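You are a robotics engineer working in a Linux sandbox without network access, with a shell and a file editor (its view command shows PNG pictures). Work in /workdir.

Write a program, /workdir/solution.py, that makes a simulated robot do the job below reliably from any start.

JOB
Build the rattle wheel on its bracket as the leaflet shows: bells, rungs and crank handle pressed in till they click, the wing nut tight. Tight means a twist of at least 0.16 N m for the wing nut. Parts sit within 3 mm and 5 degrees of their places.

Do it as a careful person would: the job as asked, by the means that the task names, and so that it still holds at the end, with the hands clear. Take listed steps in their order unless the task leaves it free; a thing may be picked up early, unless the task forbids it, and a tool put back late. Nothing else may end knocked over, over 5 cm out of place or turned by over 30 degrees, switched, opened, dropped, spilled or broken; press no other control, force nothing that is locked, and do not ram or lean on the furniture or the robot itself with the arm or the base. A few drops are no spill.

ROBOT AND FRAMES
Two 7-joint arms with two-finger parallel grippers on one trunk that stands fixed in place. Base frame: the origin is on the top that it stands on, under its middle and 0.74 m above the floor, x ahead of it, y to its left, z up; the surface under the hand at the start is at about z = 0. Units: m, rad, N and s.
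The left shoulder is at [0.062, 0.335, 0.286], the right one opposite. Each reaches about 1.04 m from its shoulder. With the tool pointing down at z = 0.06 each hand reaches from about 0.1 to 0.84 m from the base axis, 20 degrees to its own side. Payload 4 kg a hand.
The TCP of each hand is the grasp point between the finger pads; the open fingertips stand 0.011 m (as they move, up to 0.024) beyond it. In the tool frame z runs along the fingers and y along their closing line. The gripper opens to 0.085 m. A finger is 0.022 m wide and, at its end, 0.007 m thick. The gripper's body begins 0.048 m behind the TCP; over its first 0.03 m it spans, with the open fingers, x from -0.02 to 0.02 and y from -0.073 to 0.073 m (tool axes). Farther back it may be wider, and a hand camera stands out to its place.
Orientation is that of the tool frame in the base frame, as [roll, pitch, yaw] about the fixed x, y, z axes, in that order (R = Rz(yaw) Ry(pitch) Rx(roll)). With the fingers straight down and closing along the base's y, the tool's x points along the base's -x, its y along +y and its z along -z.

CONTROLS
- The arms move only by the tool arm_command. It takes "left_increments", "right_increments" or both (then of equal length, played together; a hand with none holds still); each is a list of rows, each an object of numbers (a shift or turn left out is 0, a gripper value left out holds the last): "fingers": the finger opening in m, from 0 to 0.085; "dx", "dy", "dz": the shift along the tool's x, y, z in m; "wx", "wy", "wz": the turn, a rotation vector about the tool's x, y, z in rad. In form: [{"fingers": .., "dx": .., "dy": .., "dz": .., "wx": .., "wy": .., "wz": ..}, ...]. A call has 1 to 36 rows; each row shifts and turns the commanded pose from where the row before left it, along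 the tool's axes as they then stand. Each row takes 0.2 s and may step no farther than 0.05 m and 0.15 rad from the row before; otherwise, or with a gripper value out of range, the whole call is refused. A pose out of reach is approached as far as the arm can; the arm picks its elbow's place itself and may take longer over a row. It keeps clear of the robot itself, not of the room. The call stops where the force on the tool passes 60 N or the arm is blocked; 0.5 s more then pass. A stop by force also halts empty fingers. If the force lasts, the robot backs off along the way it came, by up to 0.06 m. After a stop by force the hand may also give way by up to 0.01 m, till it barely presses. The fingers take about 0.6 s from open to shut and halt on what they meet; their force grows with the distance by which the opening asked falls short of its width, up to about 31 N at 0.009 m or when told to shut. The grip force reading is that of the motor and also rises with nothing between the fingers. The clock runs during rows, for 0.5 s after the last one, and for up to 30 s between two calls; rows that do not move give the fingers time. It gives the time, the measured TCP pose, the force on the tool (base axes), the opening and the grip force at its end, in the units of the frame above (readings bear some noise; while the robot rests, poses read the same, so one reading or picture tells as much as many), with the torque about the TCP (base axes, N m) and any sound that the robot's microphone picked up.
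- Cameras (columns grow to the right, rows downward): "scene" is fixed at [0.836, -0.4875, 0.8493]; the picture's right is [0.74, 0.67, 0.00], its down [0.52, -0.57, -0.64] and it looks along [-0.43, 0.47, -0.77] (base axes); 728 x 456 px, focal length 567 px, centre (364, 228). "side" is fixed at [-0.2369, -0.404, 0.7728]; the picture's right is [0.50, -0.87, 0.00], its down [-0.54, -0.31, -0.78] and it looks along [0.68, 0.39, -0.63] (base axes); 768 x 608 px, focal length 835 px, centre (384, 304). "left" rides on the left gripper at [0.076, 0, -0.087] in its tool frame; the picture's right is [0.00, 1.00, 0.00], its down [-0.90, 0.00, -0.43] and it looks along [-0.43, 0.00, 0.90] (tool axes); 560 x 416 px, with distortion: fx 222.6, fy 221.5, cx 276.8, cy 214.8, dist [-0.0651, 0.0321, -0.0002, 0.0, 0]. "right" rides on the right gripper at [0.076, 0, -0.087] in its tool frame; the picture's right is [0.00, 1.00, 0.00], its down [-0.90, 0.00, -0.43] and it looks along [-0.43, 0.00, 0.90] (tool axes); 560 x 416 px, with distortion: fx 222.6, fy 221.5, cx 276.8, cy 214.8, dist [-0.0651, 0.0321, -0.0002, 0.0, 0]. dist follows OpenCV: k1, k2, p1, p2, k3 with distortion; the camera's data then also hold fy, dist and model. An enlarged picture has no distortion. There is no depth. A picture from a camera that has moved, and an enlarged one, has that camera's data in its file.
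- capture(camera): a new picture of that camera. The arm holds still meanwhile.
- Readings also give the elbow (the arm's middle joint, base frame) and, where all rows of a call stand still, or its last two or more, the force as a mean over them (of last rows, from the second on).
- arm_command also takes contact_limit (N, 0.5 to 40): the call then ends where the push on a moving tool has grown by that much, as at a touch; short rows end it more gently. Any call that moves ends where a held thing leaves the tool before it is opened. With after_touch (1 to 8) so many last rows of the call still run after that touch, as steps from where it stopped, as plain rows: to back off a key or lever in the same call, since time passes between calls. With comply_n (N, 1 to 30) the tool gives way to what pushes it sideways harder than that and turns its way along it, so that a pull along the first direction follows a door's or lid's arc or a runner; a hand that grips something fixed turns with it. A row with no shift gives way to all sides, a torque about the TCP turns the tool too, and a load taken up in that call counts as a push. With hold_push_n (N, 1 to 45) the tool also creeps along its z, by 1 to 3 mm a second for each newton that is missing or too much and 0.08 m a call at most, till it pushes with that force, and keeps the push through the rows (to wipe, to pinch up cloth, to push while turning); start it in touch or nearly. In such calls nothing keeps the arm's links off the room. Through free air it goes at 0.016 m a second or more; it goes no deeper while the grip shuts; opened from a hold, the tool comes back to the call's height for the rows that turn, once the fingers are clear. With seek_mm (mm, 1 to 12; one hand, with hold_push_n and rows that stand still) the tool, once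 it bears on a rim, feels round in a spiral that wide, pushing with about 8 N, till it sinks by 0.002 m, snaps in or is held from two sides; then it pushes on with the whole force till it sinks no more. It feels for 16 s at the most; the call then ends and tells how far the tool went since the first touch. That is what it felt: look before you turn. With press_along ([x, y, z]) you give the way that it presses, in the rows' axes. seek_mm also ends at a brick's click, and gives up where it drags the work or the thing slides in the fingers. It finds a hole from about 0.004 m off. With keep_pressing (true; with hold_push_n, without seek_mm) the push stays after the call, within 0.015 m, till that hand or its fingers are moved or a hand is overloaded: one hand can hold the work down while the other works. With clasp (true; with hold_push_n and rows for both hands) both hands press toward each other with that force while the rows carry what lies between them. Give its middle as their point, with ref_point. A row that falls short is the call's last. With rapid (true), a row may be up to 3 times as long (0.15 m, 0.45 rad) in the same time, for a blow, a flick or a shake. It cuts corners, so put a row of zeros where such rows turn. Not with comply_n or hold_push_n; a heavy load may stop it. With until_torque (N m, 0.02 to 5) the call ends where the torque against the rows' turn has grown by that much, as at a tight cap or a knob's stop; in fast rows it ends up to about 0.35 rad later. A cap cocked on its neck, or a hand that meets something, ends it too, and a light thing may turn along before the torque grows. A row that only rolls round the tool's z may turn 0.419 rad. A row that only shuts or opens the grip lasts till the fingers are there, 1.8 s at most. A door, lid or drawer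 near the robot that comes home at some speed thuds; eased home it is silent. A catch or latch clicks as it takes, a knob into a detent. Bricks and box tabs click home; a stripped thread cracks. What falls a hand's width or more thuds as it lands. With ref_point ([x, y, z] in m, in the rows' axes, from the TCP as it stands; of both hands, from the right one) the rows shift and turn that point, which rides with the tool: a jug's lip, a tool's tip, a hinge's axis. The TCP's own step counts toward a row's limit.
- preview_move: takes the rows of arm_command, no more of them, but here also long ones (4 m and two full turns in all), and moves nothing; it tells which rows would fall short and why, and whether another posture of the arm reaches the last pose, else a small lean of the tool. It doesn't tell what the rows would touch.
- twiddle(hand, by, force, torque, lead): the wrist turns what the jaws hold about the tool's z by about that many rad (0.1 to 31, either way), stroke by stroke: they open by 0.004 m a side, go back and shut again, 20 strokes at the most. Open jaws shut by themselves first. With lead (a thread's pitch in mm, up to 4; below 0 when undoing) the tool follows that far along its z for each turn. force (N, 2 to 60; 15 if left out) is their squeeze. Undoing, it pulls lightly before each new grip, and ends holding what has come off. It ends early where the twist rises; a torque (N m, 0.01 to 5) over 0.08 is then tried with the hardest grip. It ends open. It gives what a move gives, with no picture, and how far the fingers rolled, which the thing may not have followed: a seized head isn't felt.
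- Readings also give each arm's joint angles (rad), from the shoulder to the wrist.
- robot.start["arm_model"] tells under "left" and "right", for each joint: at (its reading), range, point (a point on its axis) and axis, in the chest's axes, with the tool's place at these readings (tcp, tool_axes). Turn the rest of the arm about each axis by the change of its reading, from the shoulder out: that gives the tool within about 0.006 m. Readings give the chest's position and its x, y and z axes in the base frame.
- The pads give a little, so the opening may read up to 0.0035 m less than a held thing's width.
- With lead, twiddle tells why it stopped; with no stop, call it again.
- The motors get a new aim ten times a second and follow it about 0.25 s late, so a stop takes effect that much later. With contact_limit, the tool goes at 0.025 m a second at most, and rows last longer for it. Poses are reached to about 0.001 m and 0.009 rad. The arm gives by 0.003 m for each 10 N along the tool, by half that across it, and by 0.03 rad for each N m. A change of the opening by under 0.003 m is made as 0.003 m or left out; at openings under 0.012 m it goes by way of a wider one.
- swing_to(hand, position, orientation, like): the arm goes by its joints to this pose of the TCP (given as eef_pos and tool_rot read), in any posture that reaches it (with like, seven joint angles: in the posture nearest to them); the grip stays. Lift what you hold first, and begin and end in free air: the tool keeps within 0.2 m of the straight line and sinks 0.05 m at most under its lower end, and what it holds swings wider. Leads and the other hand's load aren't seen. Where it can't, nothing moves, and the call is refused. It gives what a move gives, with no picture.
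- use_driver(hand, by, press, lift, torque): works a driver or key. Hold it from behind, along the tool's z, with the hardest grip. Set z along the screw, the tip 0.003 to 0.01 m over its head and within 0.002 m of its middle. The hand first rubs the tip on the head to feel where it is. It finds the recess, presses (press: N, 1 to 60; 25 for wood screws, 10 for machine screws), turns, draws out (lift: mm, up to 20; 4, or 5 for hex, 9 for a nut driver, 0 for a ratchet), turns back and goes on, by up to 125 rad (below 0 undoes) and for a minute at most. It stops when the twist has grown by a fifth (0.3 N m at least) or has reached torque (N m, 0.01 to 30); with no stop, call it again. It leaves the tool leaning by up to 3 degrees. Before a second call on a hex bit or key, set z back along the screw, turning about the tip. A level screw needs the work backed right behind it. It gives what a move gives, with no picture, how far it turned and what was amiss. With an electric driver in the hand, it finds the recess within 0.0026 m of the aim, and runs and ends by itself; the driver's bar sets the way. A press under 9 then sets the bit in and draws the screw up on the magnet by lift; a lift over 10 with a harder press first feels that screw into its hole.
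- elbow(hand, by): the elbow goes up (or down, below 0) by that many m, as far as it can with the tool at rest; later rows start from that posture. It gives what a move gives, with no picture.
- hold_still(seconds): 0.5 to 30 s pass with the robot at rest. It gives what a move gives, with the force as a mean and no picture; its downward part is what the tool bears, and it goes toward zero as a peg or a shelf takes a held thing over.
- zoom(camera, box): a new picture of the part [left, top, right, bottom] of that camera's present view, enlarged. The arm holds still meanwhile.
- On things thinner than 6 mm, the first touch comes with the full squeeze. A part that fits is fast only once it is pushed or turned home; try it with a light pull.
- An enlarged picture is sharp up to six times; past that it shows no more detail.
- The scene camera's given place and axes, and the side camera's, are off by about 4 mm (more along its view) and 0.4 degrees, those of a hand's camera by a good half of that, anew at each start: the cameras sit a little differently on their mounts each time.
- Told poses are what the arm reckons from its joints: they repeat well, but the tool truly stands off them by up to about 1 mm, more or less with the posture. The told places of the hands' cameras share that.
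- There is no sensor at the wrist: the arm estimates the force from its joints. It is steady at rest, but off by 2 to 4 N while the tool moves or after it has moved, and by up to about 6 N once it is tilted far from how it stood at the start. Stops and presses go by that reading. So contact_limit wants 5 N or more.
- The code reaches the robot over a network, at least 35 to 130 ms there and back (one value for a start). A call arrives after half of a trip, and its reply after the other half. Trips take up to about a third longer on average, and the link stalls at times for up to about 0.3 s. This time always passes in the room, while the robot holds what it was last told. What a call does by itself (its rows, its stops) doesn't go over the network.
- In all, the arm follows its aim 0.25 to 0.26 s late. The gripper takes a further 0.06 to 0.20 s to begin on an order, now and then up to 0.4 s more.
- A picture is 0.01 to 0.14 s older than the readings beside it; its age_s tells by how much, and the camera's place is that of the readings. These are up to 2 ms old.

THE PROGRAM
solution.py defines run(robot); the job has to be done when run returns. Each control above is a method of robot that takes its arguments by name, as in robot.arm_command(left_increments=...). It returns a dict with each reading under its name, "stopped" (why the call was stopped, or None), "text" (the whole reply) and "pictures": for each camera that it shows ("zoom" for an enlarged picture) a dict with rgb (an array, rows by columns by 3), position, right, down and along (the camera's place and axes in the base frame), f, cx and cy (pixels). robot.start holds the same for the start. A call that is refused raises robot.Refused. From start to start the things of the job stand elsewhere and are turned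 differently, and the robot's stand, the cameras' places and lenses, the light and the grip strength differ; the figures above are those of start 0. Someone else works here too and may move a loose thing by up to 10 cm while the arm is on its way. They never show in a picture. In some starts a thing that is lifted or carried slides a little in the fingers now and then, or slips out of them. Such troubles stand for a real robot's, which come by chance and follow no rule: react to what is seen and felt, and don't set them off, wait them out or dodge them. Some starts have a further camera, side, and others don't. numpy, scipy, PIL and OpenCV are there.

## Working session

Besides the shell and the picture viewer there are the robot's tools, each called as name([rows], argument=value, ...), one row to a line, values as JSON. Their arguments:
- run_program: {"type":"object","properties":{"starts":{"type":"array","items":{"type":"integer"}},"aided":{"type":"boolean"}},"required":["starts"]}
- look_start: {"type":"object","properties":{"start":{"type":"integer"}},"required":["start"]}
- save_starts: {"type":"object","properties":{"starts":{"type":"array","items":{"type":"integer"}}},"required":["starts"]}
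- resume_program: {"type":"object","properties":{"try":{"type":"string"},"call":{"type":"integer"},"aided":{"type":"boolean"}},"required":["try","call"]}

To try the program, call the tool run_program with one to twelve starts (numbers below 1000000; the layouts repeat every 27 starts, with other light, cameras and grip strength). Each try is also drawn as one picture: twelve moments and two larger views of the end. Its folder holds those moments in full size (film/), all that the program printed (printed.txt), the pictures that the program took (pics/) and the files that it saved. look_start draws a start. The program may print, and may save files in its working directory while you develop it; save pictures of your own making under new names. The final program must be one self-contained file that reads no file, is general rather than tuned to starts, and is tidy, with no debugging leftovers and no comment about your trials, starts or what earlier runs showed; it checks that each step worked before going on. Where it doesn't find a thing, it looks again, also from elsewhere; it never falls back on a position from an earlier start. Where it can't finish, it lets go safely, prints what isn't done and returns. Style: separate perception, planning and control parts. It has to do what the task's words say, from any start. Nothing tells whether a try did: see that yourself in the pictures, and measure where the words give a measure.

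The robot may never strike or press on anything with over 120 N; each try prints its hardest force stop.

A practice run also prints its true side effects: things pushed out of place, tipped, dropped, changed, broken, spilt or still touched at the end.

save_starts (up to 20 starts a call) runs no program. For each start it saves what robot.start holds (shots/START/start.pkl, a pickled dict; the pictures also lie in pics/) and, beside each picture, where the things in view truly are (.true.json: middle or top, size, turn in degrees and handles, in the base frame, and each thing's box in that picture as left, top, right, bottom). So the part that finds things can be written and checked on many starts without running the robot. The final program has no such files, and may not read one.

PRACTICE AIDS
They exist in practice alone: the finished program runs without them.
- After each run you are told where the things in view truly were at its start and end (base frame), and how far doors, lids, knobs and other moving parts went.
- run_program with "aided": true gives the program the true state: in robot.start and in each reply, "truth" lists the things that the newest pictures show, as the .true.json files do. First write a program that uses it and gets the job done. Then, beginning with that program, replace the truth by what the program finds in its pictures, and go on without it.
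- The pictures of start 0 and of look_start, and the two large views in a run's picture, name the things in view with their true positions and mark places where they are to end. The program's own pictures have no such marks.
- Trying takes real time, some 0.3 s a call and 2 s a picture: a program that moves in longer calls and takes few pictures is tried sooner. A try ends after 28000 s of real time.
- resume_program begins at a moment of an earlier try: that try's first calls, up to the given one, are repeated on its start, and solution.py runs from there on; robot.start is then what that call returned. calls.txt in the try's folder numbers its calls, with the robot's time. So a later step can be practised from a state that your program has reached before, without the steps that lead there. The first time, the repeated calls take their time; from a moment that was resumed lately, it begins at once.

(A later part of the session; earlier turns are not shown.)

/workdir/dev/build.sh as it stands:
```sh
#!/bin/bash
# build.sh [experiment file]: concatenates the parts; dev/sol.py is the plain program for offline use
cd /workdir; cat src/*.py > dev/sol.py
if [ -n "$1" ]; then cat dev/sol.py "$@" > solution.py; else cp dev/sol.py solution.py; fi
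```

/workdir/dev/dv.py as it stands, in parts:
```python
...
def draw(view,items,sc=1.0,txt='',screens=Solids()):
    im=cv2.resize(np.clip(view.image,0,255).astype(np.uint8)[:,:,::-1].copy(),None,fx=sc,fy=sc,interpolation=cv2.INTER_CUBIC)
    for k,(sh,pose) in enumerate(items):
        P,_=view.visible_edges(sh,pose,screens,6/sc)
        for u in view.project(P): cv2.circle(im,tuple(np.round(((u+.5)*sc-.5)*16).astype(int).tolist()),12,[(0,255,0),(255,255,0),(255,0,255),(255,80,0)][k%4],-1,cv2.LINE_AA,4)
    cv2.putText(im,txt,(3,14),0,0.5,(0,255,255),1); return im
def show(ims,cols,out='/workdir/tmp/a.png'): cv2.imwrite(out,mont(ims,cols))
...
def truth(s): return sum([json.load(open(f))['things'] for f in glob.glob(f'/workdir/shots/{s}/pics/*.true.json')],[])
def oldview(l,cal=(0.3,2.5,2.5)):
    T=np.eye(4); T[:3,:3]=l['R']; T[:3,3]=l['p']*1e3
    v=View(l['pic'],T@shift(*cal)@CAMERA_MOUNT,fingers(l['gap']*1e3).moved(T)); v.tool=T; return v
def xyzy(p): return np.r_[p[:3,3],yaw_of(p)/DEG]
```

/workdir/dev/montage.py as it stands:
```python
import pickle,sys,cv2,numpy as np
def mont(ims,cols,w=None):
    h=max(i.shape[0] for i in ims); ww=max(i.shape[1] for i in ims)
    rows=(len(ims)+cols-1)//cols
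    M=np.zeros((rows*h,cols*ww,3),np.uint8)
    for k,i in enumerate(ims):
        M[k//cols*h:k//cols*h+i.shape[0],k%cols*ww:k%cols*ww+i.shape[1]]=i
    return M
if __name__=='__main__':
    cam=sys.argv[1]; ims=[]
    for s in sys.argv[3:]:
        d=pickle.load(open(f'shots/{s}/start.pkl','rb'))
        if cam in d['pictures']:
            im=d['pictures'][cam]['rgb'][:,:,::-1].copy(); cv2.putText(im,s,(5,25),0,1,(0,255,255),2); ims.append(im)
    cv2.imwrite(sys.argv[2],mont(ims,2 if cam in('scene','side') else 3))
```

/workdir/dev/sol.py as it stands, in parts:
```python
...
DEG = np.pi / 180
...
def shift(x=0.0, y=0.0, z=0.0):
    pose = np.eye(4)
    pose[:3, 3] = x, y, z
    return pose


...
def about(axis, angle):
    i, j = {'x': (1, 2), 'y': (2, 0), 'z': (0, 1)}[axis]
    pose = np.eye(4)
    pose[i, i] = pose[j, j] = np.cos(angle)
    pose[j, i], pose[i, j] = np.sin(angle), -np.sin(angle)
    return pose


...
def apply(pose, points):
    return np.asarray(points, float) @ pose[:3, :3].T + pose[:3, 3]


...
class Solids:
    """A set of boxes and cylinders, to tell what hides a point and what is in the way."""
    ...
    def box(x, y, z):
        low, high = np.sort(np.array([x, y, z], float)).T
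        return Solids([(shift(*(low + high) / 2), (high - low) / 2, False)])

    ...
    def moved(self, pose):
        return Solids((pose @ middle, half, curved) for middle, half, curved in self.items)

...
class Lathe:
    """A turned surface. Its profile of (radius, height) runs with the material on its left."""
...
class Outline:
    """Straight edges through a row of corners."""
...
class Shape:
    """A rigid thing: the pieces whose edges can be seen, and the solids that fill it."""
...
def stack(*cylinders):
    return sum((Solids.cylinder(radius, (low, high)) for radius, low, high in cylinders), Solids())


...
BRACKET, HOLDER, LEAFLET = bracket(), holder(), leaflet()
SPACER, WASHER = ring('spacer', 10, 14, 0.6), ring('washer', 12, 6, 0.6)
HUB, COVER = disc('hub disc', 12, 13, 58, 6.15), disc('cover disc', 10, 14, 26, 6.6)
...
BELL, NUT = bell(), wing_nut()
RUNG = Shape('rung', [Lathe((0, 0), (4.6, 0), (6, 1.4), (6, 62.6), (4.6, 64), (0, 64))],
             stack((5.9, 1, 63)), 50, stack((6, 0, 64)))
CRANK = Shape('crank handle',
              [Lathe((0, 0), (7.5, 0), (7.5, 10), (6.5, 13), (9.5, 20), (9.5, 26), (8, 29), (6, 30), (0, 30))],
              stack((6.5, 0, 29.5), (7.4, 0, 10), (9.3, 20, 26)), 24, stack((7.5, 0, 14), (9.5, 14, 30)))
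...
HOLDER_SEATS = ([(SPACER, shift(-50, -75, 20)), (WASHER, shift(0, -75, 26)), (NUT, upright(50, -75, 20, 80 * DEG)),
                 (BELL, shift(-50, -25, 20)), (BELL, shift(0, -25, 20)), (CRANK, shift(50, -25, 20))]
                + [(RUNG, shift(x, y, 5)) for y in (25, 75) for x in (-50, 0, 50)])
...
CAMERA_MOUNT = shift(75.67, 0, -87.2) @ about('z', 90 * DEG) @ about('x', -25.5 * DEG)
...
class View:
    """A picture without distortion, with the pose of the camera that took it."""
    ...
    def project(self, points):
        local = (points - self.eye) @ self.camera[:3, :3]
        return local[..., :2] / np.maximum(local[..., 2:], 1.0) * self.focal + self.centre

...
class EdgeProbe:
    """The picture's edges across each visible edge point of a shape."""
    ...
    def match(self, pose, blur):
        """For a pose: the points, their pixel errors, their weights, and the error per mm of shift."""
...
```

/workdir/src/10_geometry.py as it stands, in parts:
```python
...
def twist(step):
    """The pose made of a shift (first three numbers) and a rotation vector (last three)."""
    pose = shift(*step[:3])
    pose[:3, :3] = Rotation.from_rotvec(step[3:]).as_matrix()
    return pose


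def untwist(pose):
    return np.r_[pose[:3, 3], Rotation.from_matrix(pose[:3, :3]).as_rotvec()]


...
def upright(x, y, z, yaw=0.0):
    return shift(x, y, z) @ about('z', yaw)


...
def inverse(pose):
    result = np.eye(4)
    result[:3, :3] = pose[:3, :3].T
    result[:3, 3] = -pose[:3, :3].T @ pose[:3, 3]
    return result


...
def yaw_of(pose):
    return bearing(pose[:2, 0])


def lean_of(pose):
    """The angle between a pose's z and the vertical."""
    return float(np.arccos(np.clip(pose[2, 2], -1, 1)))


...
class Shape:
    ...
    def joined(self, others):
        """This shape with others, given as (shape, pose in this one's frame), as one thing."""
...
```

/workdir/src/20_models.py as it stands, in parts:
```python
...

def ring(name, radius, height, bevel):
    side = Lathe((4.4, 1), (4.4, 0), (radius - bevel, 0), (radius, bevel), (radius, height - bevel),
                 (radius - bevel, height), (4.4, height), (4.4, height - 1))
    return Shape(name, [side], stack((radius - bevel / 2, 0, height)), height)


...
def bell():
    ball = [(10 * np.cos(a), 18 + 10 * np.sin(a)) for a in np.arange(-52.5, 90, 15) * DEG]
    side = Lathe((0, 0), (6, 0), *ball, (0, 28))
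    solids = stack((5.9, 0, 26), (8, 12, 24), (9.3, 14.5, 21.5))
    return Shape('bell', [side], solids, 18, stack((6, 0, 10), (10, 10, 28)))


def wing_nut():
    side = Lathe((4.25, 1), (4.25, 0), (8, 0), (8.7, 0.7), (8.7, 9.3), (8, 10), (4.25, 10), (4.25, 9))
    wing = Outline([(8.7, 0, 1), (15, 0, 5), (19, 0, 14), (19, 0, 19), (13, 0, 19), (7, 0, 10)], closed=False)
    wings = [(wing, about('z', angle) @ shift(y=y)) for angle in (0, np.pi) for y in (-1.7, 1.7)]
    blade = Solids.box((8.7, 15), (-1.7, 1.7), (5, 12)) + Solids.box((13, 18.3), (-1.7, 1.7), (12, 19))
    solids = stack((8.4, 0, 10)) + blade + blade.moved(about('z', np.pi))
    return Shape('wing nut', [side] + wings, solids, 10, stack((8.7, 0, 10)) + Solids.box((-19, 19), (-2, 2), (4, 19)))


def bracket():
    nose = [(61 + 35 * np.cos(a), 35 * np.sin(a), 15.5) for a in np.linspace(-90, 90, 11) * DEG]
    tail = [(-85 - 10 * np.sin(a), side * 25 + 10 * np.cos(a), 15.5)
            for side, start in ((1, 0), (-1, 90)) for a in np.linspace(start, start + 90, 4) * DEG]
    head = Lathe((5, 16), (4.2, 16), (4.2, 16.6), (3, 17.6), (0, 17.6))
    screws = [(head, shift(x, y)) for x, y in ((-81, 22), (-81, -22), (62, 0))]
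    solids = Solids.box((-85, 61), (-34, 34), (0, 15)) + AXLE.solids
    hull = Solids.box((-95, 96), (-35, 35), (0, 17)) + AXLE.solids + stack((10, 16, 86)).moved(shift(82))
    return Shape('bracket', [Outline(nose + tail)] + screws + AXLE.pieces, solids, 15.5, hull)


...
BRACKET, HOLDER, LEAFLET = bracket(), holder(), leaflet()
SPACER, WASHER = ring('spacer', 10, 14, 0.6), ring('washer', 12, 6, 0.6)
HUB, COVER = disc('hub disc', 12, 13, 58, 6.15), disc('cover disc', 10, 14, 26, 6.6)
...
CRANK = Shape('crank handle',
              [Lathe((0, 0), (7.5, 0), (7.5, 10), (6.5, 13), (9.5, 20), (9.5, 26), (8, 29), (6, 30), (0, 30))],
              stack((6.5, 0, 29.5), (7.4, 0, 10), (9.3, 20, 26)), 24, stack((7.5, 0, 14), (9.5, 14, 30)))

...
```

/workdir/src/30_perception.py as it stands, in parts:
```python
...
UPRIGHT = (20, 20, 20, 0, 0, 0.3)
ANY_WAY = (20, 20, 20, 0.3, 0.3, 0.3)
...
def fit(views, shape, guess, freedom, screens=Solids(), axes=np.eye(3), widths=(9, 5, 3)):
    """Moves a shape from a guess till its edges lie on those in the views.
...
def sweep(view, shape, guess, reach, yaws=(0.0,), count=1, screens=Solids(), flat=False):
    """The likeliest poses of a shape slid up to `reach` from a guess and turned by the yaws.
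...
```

View /workdir/tmp/a.png

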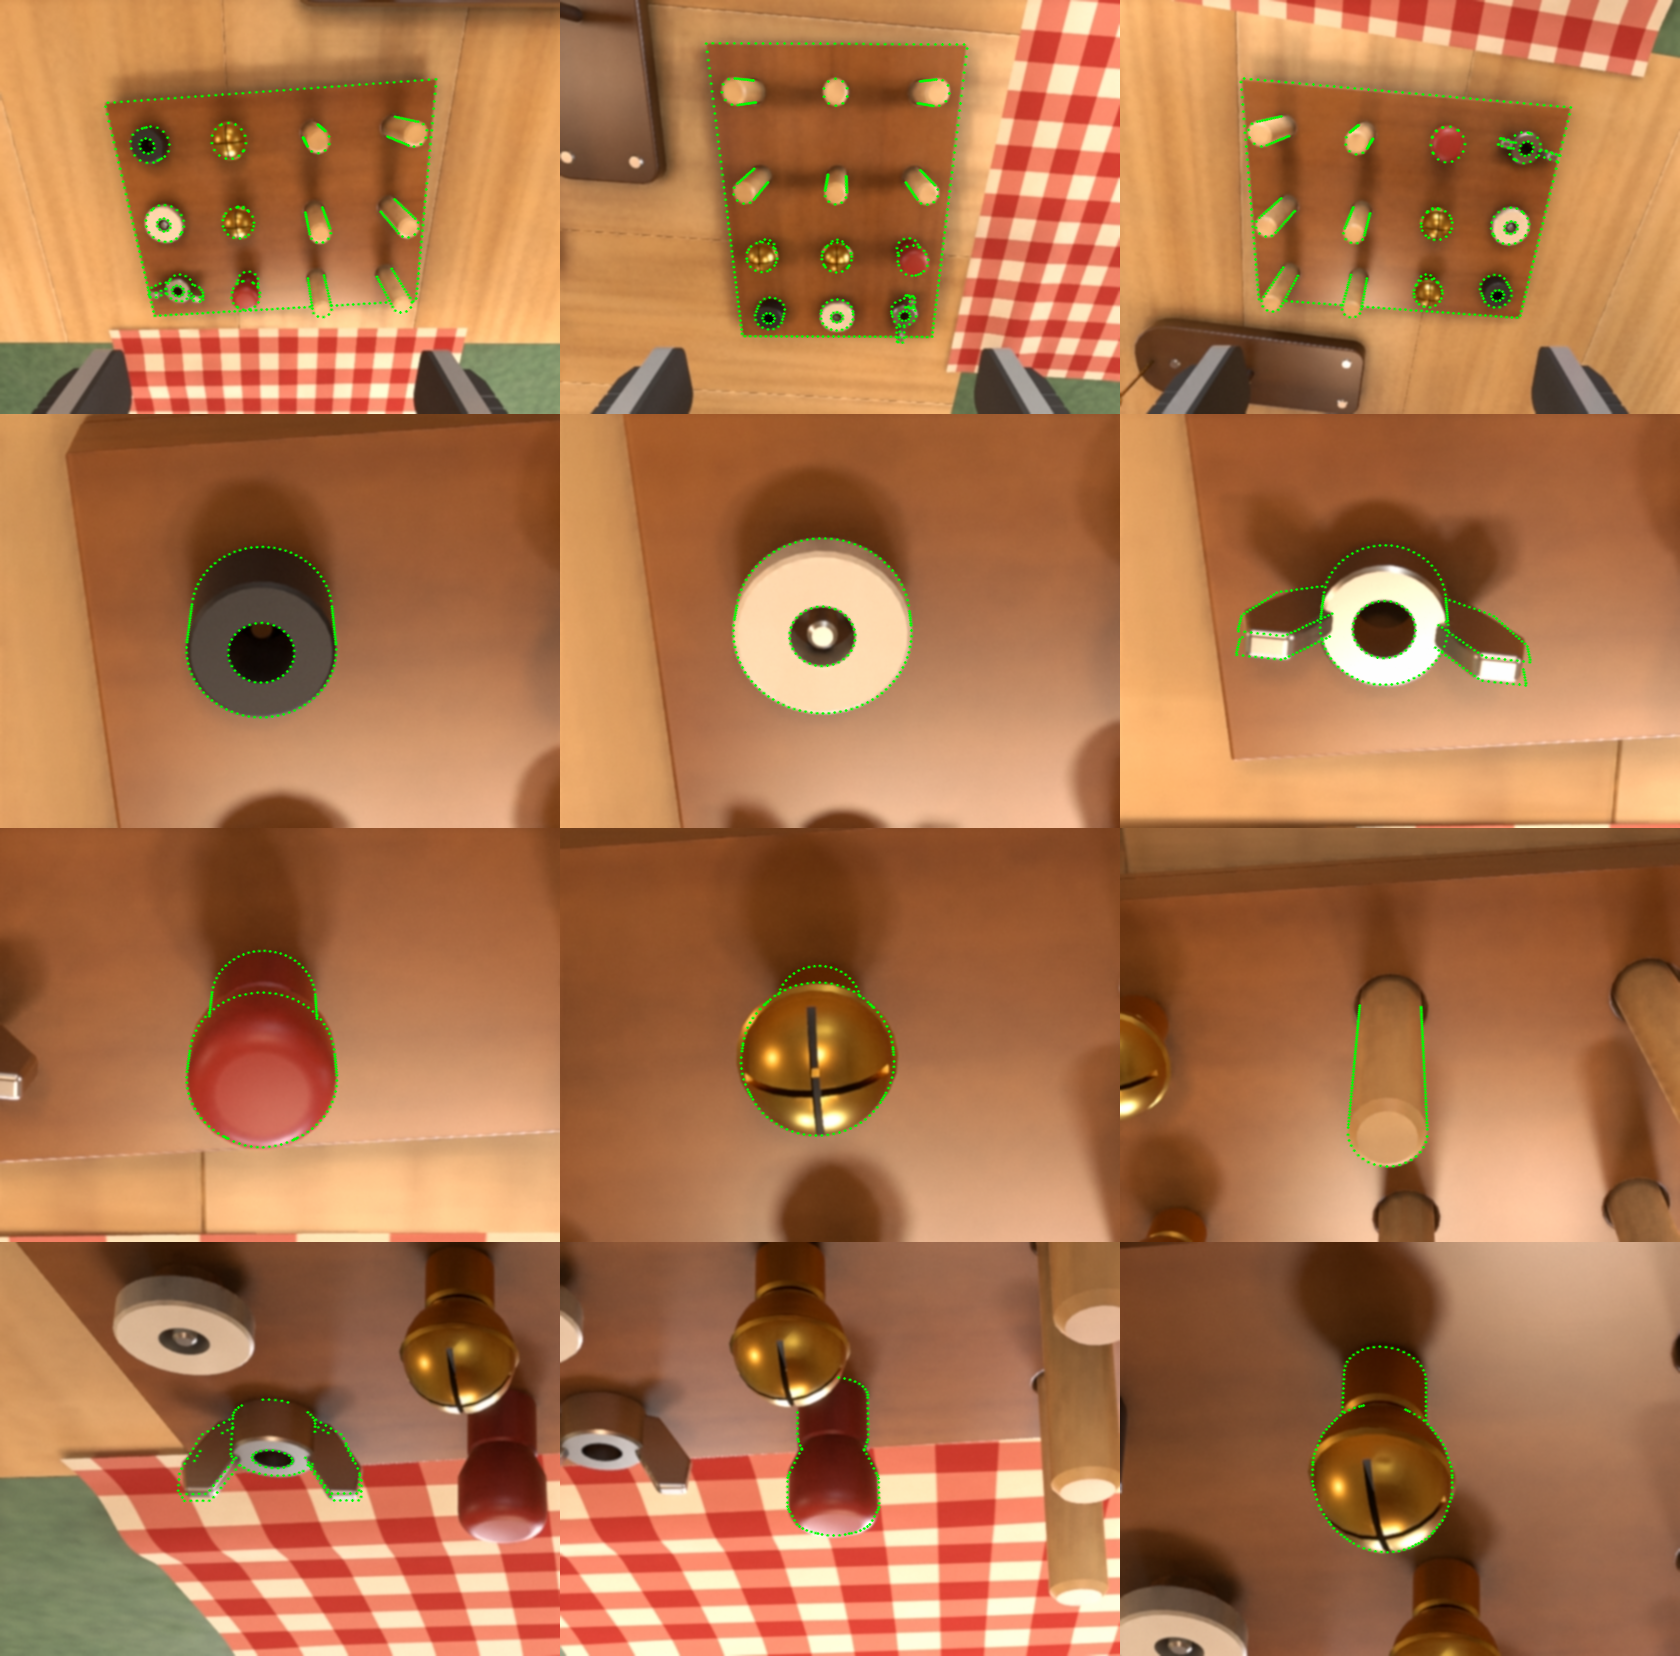

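```bash
cd /workdir; cat >> src/30_perception.py <<'E'
def calibrate_mount(sightings):
    """The hand camera's true pose on the tool, and the pose of the thing that it saw.

    Each sighting is (tool pose, camera pose taken for it, fix); the thing stands on the table.
    """
    whiteners = []
    for tool, _, fix in sightings:
        lever = np.eye(6)
        lever[:3, 3:] = np.cross(np.eye(3), tool[:3, 3] - fix.pose[:3, 3])
        wobble = lever @ np.diag([0.2, 0.2, 0.2, 1e-3, 1e-3, 1e-3]) ** 2 @ lever.T
        spread = np.linalg.inv(fix.weight / 4 + np.diag(1 / np.array(ANY_WAY) ** 2)) + wobble
        whiteners.append(np.linalg.inv(np.linalg.cholesky(spread)))
    first = sightings[0][2].pose
    start = upright(*first[:2, 3], 0, yaw_of(first))
    scale = np.array([2.5, 2.5, 2.5, 0.004, 0.004, 0.004, 50, 50, 1.0, 0.002, 0.002, 1])

    def unpack(x):
        return CAMERA_MOUNT @ twist((x * scale)[:6]), start @ twist((x * scale)[6:])

    def errors(x):
        mount, thing = unpack(x)
        misses = []
        for (tool, camera, fix), whitener in zip(sightings, whiteners):
            expected = camera @ inverse(tool @ mount) @ thing
            misses.append(whitener @ np.r_[expected[:3, 3] - fix.pose[:3, 3],
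                                           untwist(expected @ inverse(fix.pose))[3:]])
        return np.concatenate([x] + misses)

    solution = least_squares(errors, np.zeros(12), loss='soft_l1', f_scale=2.0)
    return unpack(solution.x) + (float(np.sqrt(np.mean(solution.fun[12:] ** 2))),)


E
dev/build.sh; cat > dev/t2.py <<'E'
from dv import *
L=pickle.load(open('runs/005_start0/log.pkl','rb'))
H=upright(556,-89,0,4*DEG)
full=HOLDER.joined(HOLDER_SEATS)
def cal(idx,sh,g):
    S=[]
    for i in idx:
        v=oldview(L[i],(0,0,0)); s=sweep(v,sh,g,10,np.arange(-4,5,2)*DEG); f=fit([v],sh,s[0][1],UPRIGHT,widths=(14,9)); f=fit([v],sh,f.pose,ANY_WAY); S.append((v.tool,v.camera,f))
        print(i,xyzy(f.pose),untwist(f.pose)[3:5]*1e3,'%.2f'%f.support,f.count,'tool',v.tool[:3,3],np.round(lean_of(v.tool)/DEG))
    m,X,r=calibrate_mount(S); d=untwist(inverse(CAMERA_MOUNT)@m)
    print('==> shift',m[:3,3]-CAMERA_MOUNT[:3,3],'rot',d[3:]*1e3,xyzy(X),r); return m,X
cal([49,50,51],full,H)
m,X=cal([49,50,51]+list(range(52,70,2)),full,H)
pickle.dump((m,X),open('tmp/m0.pkl','wb'))
cal([0,2,4,6,8,10,11,12],HUB,upright(288,-125,0,144*DEG))
cal([13,15,17,19],COVER,upright(199,105,0,-14*DEG))
cal([21,23,25,27,29],BRACKET,upright(399.8,14.4,0,90*DEG))
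E
python3 dev/t2.py
```

```text
49 [556.04 -91.83   3.37   3.68] [-0.62 -1.03] 0.81 747 tool [557.  -89.4 200.3] 180.0
50 [553.37 -90.25   3.08   3.8 ] [-9.69  3.43] 0.84 737 tool [557.3 -89.  199.8] 180.0
51 [554.47 -87.36   2.89   3.8 ] [-5.95 10.34] 0.85 740 tool [556.9 -88.9 199.9] 180.0
==> shift [-0.98  2.49  2.39] rot [ 5.45 -0.49 -0.75] [555.61 -89.47   0.34   3.78] 0.5087369518886637
49 [556.04 -91.83   3.37   3.68] [-0.62 -1.03] 0.81 747 tool [557.  -89.4 200.3] 180.0
50 [553.37 -90.25   3.08   3.8 ] [-9.69  3.43] 0.84 737 tool [557.3 -89.  199.8] 180.0
51 [554.47 -87.36   2.89   3.8 ] [-5.95 10.34] 0.85 740 tool [556.9 -88.9 199.9] 180.0
52 [556.68 -87.16   4.38   3.72] [4.36 1.66] 0.88 684 tool [599.6 -83.7 190.8] 159.0
54 [555.77 -88.07   2.56   3.75] [-3.7   6.52] 0.72 510 tool [599.6 -83.7 190.8] 159.0
56 [556.62 -87.66   3.78   3.72] [-3.73  1.64] 0.88 776 tool [599.6 -83.7 190.8] 159.0
58 [552.77 -87.48   2.62   3.84] [-1.89 -3.07] 0.85 811 tool [528.7 -24.9 176.5] 145.0
60 [552.55 -88.06   2.26   4.01] [-3.07  3.69] 0.76 934 tool [528.7 -24.9 176.5] 145.0
62 [552.73 -87.73   2.48   3.97] [-3.38 -3.4 ] 0.88 866 tool [528.7 -24.9 176.5] 145.0
64 [552.93 -91.24   3.03   4.06] [ 8.11 -6.87] 0.86 498 tool [467.6 -91.9 160.9] 133.0
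66 [552.55 -90.96   3.53   3.86] [10.12  0.58] 0.72 955 tool [467.6 -91.9 160.9] 133.0
68 [552.36 -91.02   3.91   3.86] [ 9.78 -0.79] 0.82 334 tool [467.6 -91.9 160.9] 133.0
==> shift [-0.37  1.85  3.78] rot [ 3.15  1.91 -6.32] [555.43 -89.47  -0.37   4.13] 1.4132608933627033
0 [ 287.9  -127.72    3.25  144.3 ] [ 5.09 -0.97] 0.92 578 tool [ 287.8 -125.    99.5] 180.0
2 [ 285.64 -126.62    3.33  144.22] [ 5.04 -3.86] 0.91 577 tool [ 288.3 -124.7   99.5] 180.0
4 [ 285.86 -123.71    3.78  144.2 ] [-2.68 -5.41] 0.91 579 tool [ 288.3 -124.9  100.4] 180.0
6 [ 288.16 -122.91    3.64  144.24] [-2.49  6.34] 0.93 580 tool [ 287.9 -124.7  100.5] 180.0
8 [ 290.3  -124.45    3.7   144.19] [-0.4  10.13] 0.91 580 tool [ 287.9 -124.5  100.5] 180.0
10 [ 290.43 -124.51    3.23  144.19] [-0.16  7.09] 0.95 597 tool [ 287.9 -124.9  199.9] 180.0
11 [ 286.02 -124.32    3.43  144.17] [-1.52  0.82] 0.95 599 tool [ 288.4 -125.   200. ] 180.0
12 [ 288.21 -127.75    3.33  144.22] [3.51 0.08] 0.95 597 tool [ 287.7 -124.9  199.5] 180.0
==> shift [0.64 2.85 3.14] rot [-2.39 -1.49 -1.09] [ 287.94 -125.32    0.5   144.23] 0.5916506193021588
13 [198.66 101.52   3.76 -14.19] [ 0.83 -0.33] 0.95 587 tool [198.8 106.1  89.4] 180.0
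15 [197.13 101.19   0.55 -14.14] [-12.16  -9.12] 0.75 571 tool [199.1 105.1  90. ] 180.0
17 [195.15 104.15   0.49 -14.17] [-12.19   3.38] 0.73 571 tool [199.1 106.   89.5] 180.0
19 [199.4  106.73   3.55 -14.26] [-0.15 -5.37] 0.95 585 tool [199.4 105.9  90. ] 180.0
==> shift [0.36 2.63 2.08] rot [ 2.87 -0.16 -0.67] [198.48 103.84   0.33 -14.18] 2.7431773480453265
21 [401.84  15.54   2.6   89.61] [29.21 -8.  ] 0.82 323 tool [405.3  21.5 179.6] 180.0
23 [398.67  17.11   2.97  90.07] [21.95 19.37] 0.85 312 tool [405.6  21.5 179.9] 180.0
25 [398.04  16.61   5.64  90.27] [  5.04 -18.11] 0.80 309 tool [405.2  21.5 179.9] 180.0
27 [397.26  15.14   5.12  90.27] [-7.3   2.68] 0.81 319 tool [405.5  21.5 179.9] 180.0
29 [400.57  11.65   0.89  90.19] [16.89 14.62] 0.82 315 tool [405.3  21.5 180.2] 180.0
==> shift [-0.15  2.47  3.04] rot [ 1.76  0.39 -0.3 ] [399.6   14.68   0.45  90.15] 1.6293187806586367
```

```bash
cd /workdir; cat > dev/t3.py <<'E'
from dv import *
from scipy.optimize import minimize
import sol
L=pickle.load(open('runs/005_start0/log.pkl','rb'))
m,H=pickle.load(open('tmp/m0.pkl','rb'))
def V(i):
    v=oldview(L[i]); return View(L[i]['pic'],v.tool@m,v.screens)
def lathe(name,prof,lev):
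    p=np.array(prof); so=stack(*[(min(a[0],b[0])-0.1,a[1],b[1]) for a,b in zip(p,p[1:]) if b[1]>a[1]+.3 and min(a[0],b[0])>2])
    return Shape(name,[Lathe(*prof)],so,lev)
def mk_bell(x):
    rs,R,zc,rb,z0,z1=x
    a0=-np.arccos(5.2/R); lo=[(R*np.cos(a),zc+R*np.sin(a)) for a in np.linspace(a0,np.arcsin((z0-zc)/R),4)]
    hi=[(R*np.cos(a),zc+R*np.sin(a)) for a in np.linspace(np.arcsin((z1-zc)/R),82*DEG,8)]
    return lathe('b',[(0,0),(rs,0),(rs,lo[0][1]-.6)]+lo+[(rb,z0+.1),(rb,z1-.1)]+hi+[(0,zc+R)],18)
def mk_crank(x):
    r0,z0,r1,z1,r2,z2,z3,r4,z4,r5=x
    return lathe('c',[(0,0),(r0,0),(r0,z0),(r1,z1),(r2,z2),(r2,z3),(r4,z4),(r5,30),(0,30)],24)
def mk_nut(x):
    r,b,t,x1,z1,x2,z2,x3,z3,x4,x5,z0,rb=x
    side = Lathe((rb, 1), (rb, 0), (r-b, 0), (r, b), (r, 10-b), (r-b, 10), (rb, 10), (rb, 9))
    wing = Outline([(r, 0, z0), (x1, 0, z1), (x2, 0, z2), (x3, 0, z3), (x4, 0, z3), (x5, 0, 10)], closed=False)
    wings = [(wing, about('z', angle) @ shift(y=y)) for angle in (0, np.pi) for y in (-t, t)]
    so=Solids.box((-7.5,7.5),(-t,t),(-2.5,2.5)).moved(shift(12,0,11)@about('y',-55*DEG))
    return Shape('n',[side]+wings,stack((r-.3,0,10))+so+so.moved(about('z',np.pi)),10)
def mk_ring(h):
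    return lambda x: Shape('r',[Lathe((x[2],1),(x[2],0),(x[0]-x[1],0),(x[0],x[1]),(x[0],h-x[1]),(x[0]-x[1],h),(x[2],h),(x[2],h-1))],stack((x[0]-.4,0,h)),h)
def mk_rung(x): return lathe('r',[(0,0),(x[0]-x[1],0),(x[0],x[2]),(x[0],64-x[2]),(x[0]-x[1],64),(0,64)],50)
ims=[]
for tag,S0,mk,x0 in (('brass bell',BELL,mk_bell,[6,10,18,10.3,16,17.5]),('crank handle',CRANK,mk_crank,[7.5,10,6.5,13,9.5,20,26,8,29,6]),('wing nut',NUT,mk_nut,[8.7,.7,1.7,13,4,19,14,18,19,13,7,2,4.25]),
   ('axle spacer',SPACER,mk_ring(14),[10,.6,4.4]),('nylon washer',WASHER,mk_ring(6),[12,.6,4.4]),('spool rung',RUNG,mk_rung,[6,1.4,1.4])):
    D=[]
    for i,l in enumerate(L):
        if l['tag']!=tag: continue
        v=V(i); k=min([j for j in range(12) if HOLDER_SEATS[j][0] is S0],key=lambda j:np.linalg.norm(v.project(apply(H@HOLDER_SEATS[j][1],(0,0,S0.level)))-v.size/2))
        g=H@HOLDER_SEATS[k][1]; scr=sum([s.solids.moved(H@p) for j,(s,p) in enumerate(HOLDER_SEATS) if j!=k],HOLDER.solids.moved(H@shift(z=-.3)))
        D.append([v,g,scr])
    x=np.array(x0,float)
    for it in range(4):
        sh=mk(x); sup=[]
        for d in D:
            f=fit([d[0]],sh,d[1],(2,2,.1,0,0,.1*(S0 is NUT)),d[2]); d[1]=f.pose; sup.append(f.support)
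        print(tag,x,'%.3f'%np.mean(sup))
        def cost(x):
            sh=mk(x); return -np.mean([EdgeProbe(v,sh,g,scr,3).match(g,2.5)[2].mean() for v,g,scr in D])
        if it<3:
            c=cost(x)
            for stp in (.6,.25,.1)[it:it+2]:
                for j in range(len(x)):
                    for s in (1,-1):
                        while True:
                            y=x.copy(); y[j]+=s*stp; cy=cost(y)
                            if cy<c-1e-3: x,c=y,cy
                            else: break
    if S0 in(BELL,CRANK,NUT):
        for v,g,scr in (D[0],D[-2],D[-1]):
            im=draw(v,[(sh,g)],2,screens=scr); u=(v.project(apply(g,(0,0,sh.height/2)))*2).astype(int); im=cv2.copyMakeBorder(im,300,300,300,300,0); ims.append(im[u[1]+300-230:u[1]+300+230,u[0]:u[0]+600])
show(ims,3)
E
time python3 dev/t3.py
```

```text
brass bell [ 6.  10.  18.  10.3 16.  17.5] 0.665
brass bell [ 6.25 10.   18.    9.7  15.4  17.15] 0.715
brass bell [ 6.15 10.   18.    9.7  15.5  17.15] 0.734
brass bell [ 6.15 10.   18.    9.7  15.5  17.15] 0.734
crank handle [ 7.5 10.   6.5 13.   9.5 20.  26.   8.  29.   6. ] 0.688
crank handle [ 7.5  10.85  8.3  13.6   9.5  17.35 26.25  8.   29.    6.  ] 0.829
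crank handle [ 7.5  11.1   8.3  13.75  9.5  17.35 26.25  8.   29.    6.  ] 0.840
crank handle [ 7.5  11.1   8.3  13.75  9.5  17.35 26.25  8.   29.    6.  ] 0.840
wing nut [ 8.7   0.7   1.7  13.    4.   19.   14.   18.   19.   13.    7.    2.    4.25] 0.581
wing nut [ 8.7   0.35  1.7  12.75  3.65 19.   12.8  17.65 19.   12.65  7.    2.6   4.25] 0.638
wing nut [ 8.8   0.35  1.7  12.75  3.4  19.   12.7  17.65 19.   12.65  7.25  2.1   4.25] 0.652
wing nut [ 8.8   0.35  1.7  12.75  3.4  19.   12.6  17.75 19.   12.65  7.25  2.1   4.25] 0.653
axle spacer [10.   0.6  4.4] 0.933
axle spacer [10.   0.   4.4] 0.950
axle spacer [10.   0.   4.4] 0.952
axle spacer [10.   0.   4.4] 0.951
nylon washer [12.   0.6  4.4] 0.959
nylon washer [12.   0.   4.4] 0.976
nylon washer [12.   0.   4.4] 0.976
nylon washer [12.   0.   4.4] 0.976
spool rung [6.  1.4 1.4] 0.923
spool rung [6.  1.4 1.4] 0.924
spool rung [6.  1.3 1.5] 0.926
spool rung [6.  1.3 1.5] 0.927
real	0m13.405s
user	0m12.954s
sys	0m0.381s
```

View /workdir/tmp/a.png

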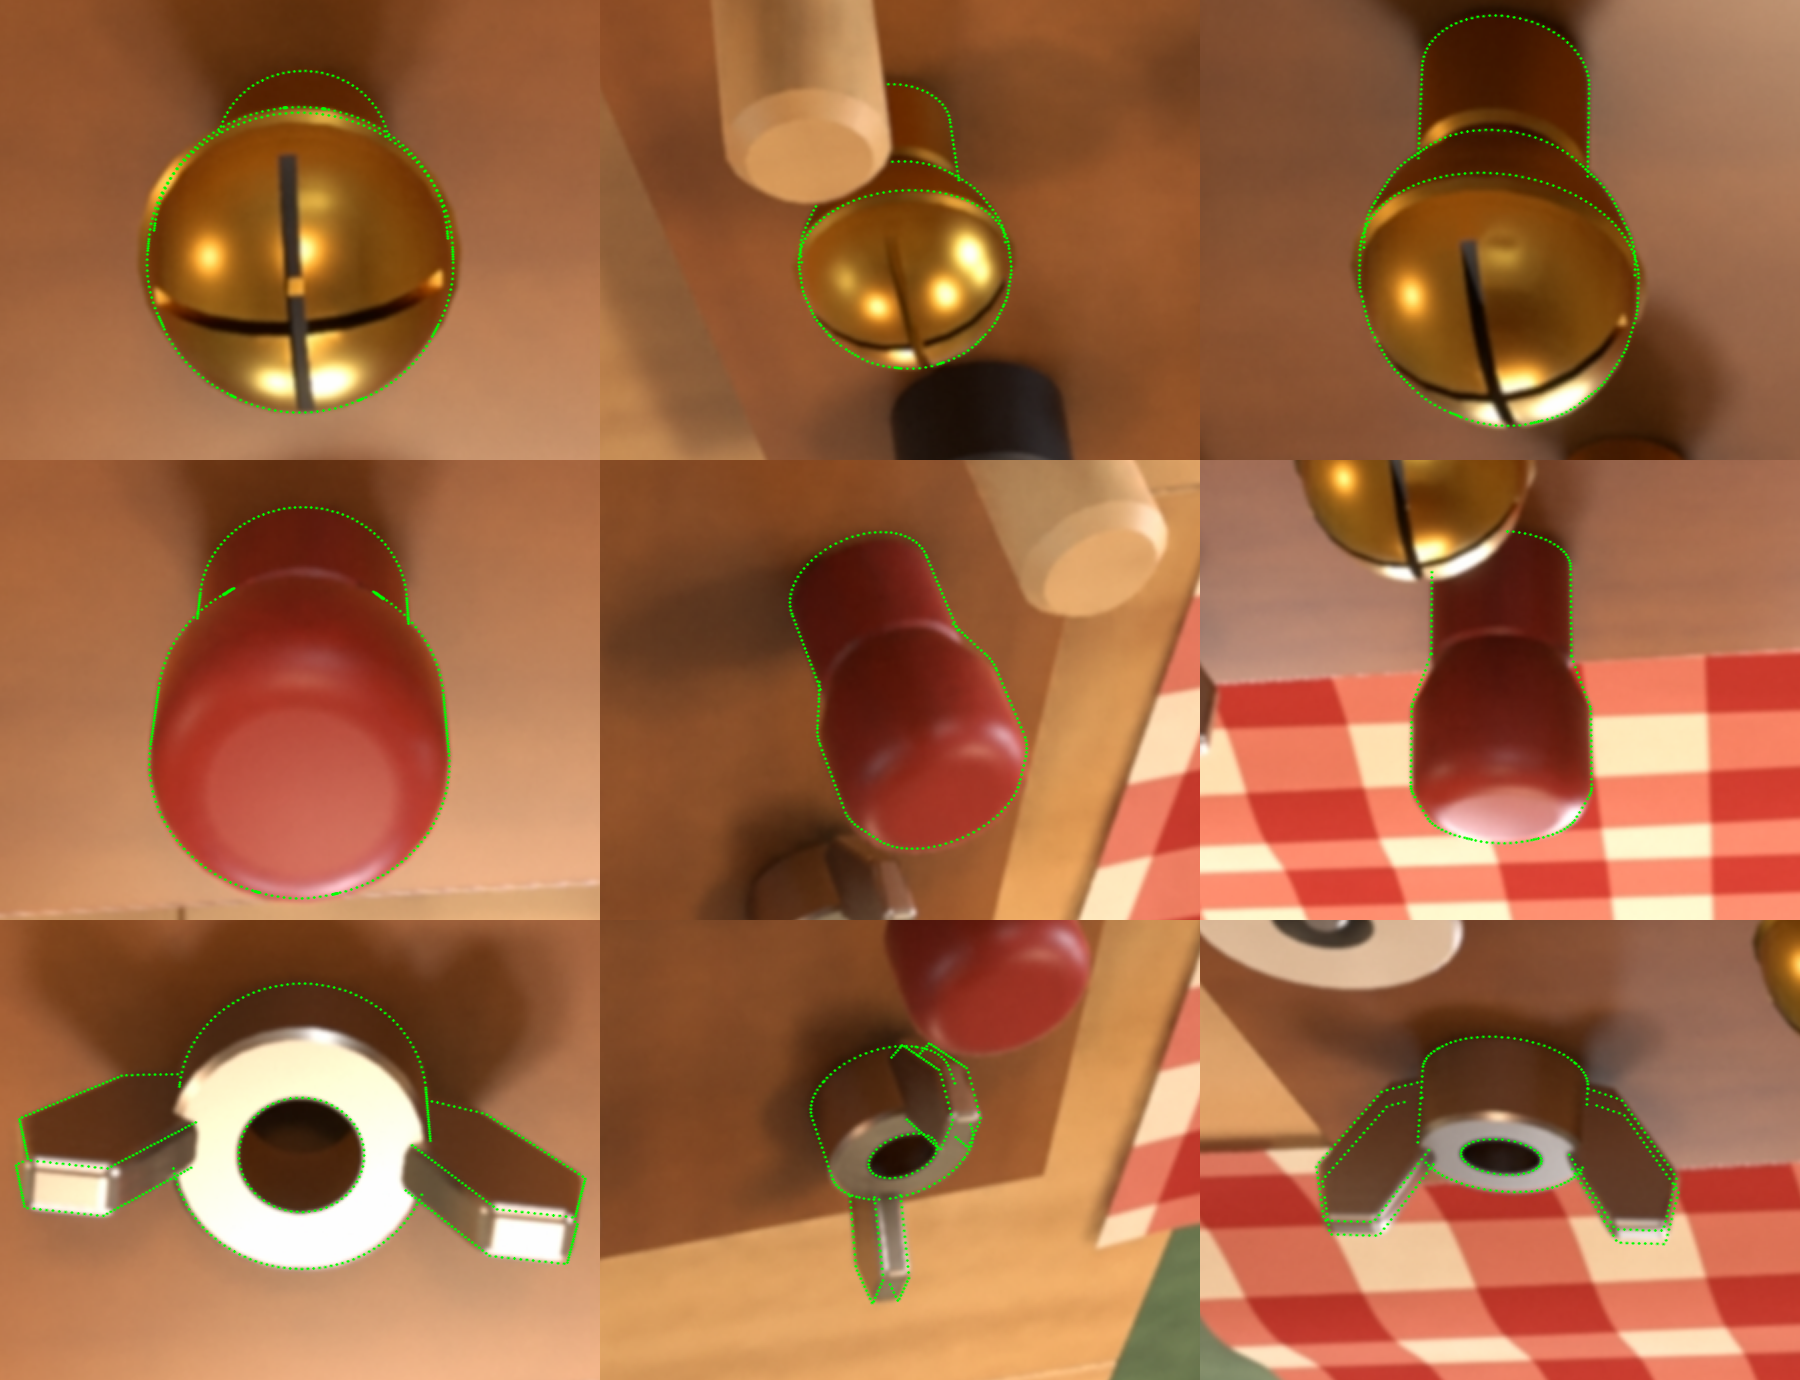

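```bash
cd /workdir; python3 - <<'E'
import re
s=open('src/20_models.py').read()
s=s.replace('''def ring(name, radius, height, bevel):
    side = Lathe((4.4, 1), (4.4, 0), (radius - bevel, 0), (radius, bevel), (radius, height - bevel),
                 (radius - bevel, height), (4.4, height), (4.4, height - 1))
    return Shape(name, [side], stack((radius - bevel / 2, 0, height)), height)
''','''def ring(name, radius, height):
    side = Lathe((4.4, 1), (4.4, 0), (radius, 0), (radius, height), (4.4, height), (4.4, height - 1))
    return Shape(name, [side], stack((radius, 0, height)), height)
''').replace("ring('spacer', 10, 14, 0.6), ring('washer', 12, 6, 0.6)","ring('spacer', 10, 14), ring('washer', 12, 6)")
s=s.replace('''    ball = [(10 * np.cos(a), 18 + 10 * np.sin(a)) for a in np.arange(-52.5, 90, 15) * DEG]
    side = Lathe((0, 0), (6, 0), *ball, (0, 28))
    solids = stack((5.9, 0, 26), (8, 12, 24), (9.3, 14.5, 21.5))
''','''    ball = [(10 * np.cos(a), 18 + 10 * np.sin(a)) for a in np.arange(-52.5, 90, 15) * DEG]
    belt = [(10.4, 17.4), (10.6, 18), (10.4, 18.6)]
    side = Lathe((0, 0), (6, 0), *ball[:4], *belt, *ball[4:], (0, 28))
    solids = stack((5.9, 0, 26), (8, 12, 24), (9.3, 14.5, 21.5), (10.4, 17.4, 18.6))
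''')
a=s.index('def wing_nut'); b=s.index('def bracket')
s=s[:a]+'''def wing_nut():
    side = Lathe((4.25, 1), (4.25, 0), (8.4, 0), (8.8, 0.4), (8.8, 9.6), (8.4, 10), (4.25, 10), (4.25, 9))
    wing = Outline([(8.8, 0, 2.1), (12.7, 0, 3.4), (19, 0, 12.6), (17.8, 0, 19), (12.7, 0, 19), (7.2, 0, 10)], False)
    wings = [(wing, about('z', angle) @ shift(y=y)) for angle in (0, np.pi) for y in (-1.7, 1.7)]
    blade = Solids.box((-6, 6), (-1.7, 1.7), (-4.2, 4.2)).moved(shift(13, 0, 10.5) @ about('y', -57 * DEG))
    solids = stack((8.5, 0, 10)) + blade + blade.moved(about('z', np.pi))
    return Shape('wing nut', [side] + wings, solids, 10, stack((8.8, 0, 10)) + Solids.box((-19, 19), (-2, 2), (4, 19)))


'''+s[b:]
s=s.replace('''              [Lathe((0, 0), (7.5, 0), (7.5, 10), (6.5, 13), (9.5, 20), (9.5, 26), (8, 29), (6, 30), (0, 30))],
              stack((6.5, 0, 29.5), (7.4, 0, 10), (9.3, 20, 26)), 24, stack((7.5, 0, 14), (9.5, 14, 30)))''','''              [Lathe((0, 0), (7.5, 0), (7.5, 11), (9.5, 17.3), (9.5, 26.2), (8, 29), (6, 30), (0, 30))],
              stack((7.4, 0, 29), (9.4, 17.5, 26)), 24, stack((7.5, 0, 12), (9.5, 12, 30)))''')
open('src/20_models.py','w').write(s)
E
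dev/build.sh; cat > dev/t4.py <<'E'
from dv import *
ims=[]
for s,cam in((0,'scene'),(3,'scene'),(4,'scene'),(8,'scene'),(9,'scene'),(10,'scene')):
    d=start(s); v=View(d['pictures'][cam]); t=[a for a in truth(s) if 'leaf' in a['name']][0]; print(t)
    g=upright(t['centre'][0]*1e3,t['centre'][1]*1e3,0,t['yaw']*DEG)
    ims.append(draw(v,[(LEAFLET,g)],1.2))
show(ims,2)
E
python3 dev/t4.py
```

```text
{'name': 'rattle wheel leaflet', 'centre': [0.433, 0.333, 0.133], 'size': [0.42, 0.193, 0.265], 'yaw': 0.0, 'tilt': 0, 'foot_top_z': [0.0, 0.265], 'box': [0, 78, 309, 425]}
{'name': 'rattle wheel leaflet', 'centre': [0.479, 0.247, 0.133], 'size': [0.42, 0.193, 0.265], 'yaw': 3.0, 'tilt': 0, 'foot_top_z': [0.0, 0.265], 'box': [113, 70, 401, 373]}
{'name': 'rattle wheel leaflet', 'centre': [0.684, -0.314, 0.133], 'size': [0.42, 0.193, 0.265], 'yaw': 175.0, 'tilt': 0, 'foot_top_z': [0.0, 0.265], 'box': [349, 92, 673, 428]}
{'name': 'rattle wheel leaflet', 'centre': [0.528, 0.255, 0.133], 'size': [0.42, 0.193, 0.265], 'yaw': 18.0, 'tilt': 0, 'foot_top_z': [0.0, 0.265], 'box': [464, 230, 660, 476]}
{'name': 'rattle wheel leaflet', 'centre': [0.445, 0.303, 0.133], 'size': [0.42, 0.193, 0.265], 'yaw': 2.0, 'tilt': 0, 'foot_top_z': [0.0, 0.265], 'box': [17, 42, 364, 408]}
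{'name': 'rattle wheel leaflet', 'centre': [0.391, -0.693, 0.133], 'size': [0.42, 0.193, 0.265], 'yaw': 139.0, 'tilt': 0, 'foot_top_z': [0.0, 0.265], 'box': [129, 184, 333, 405]}
```

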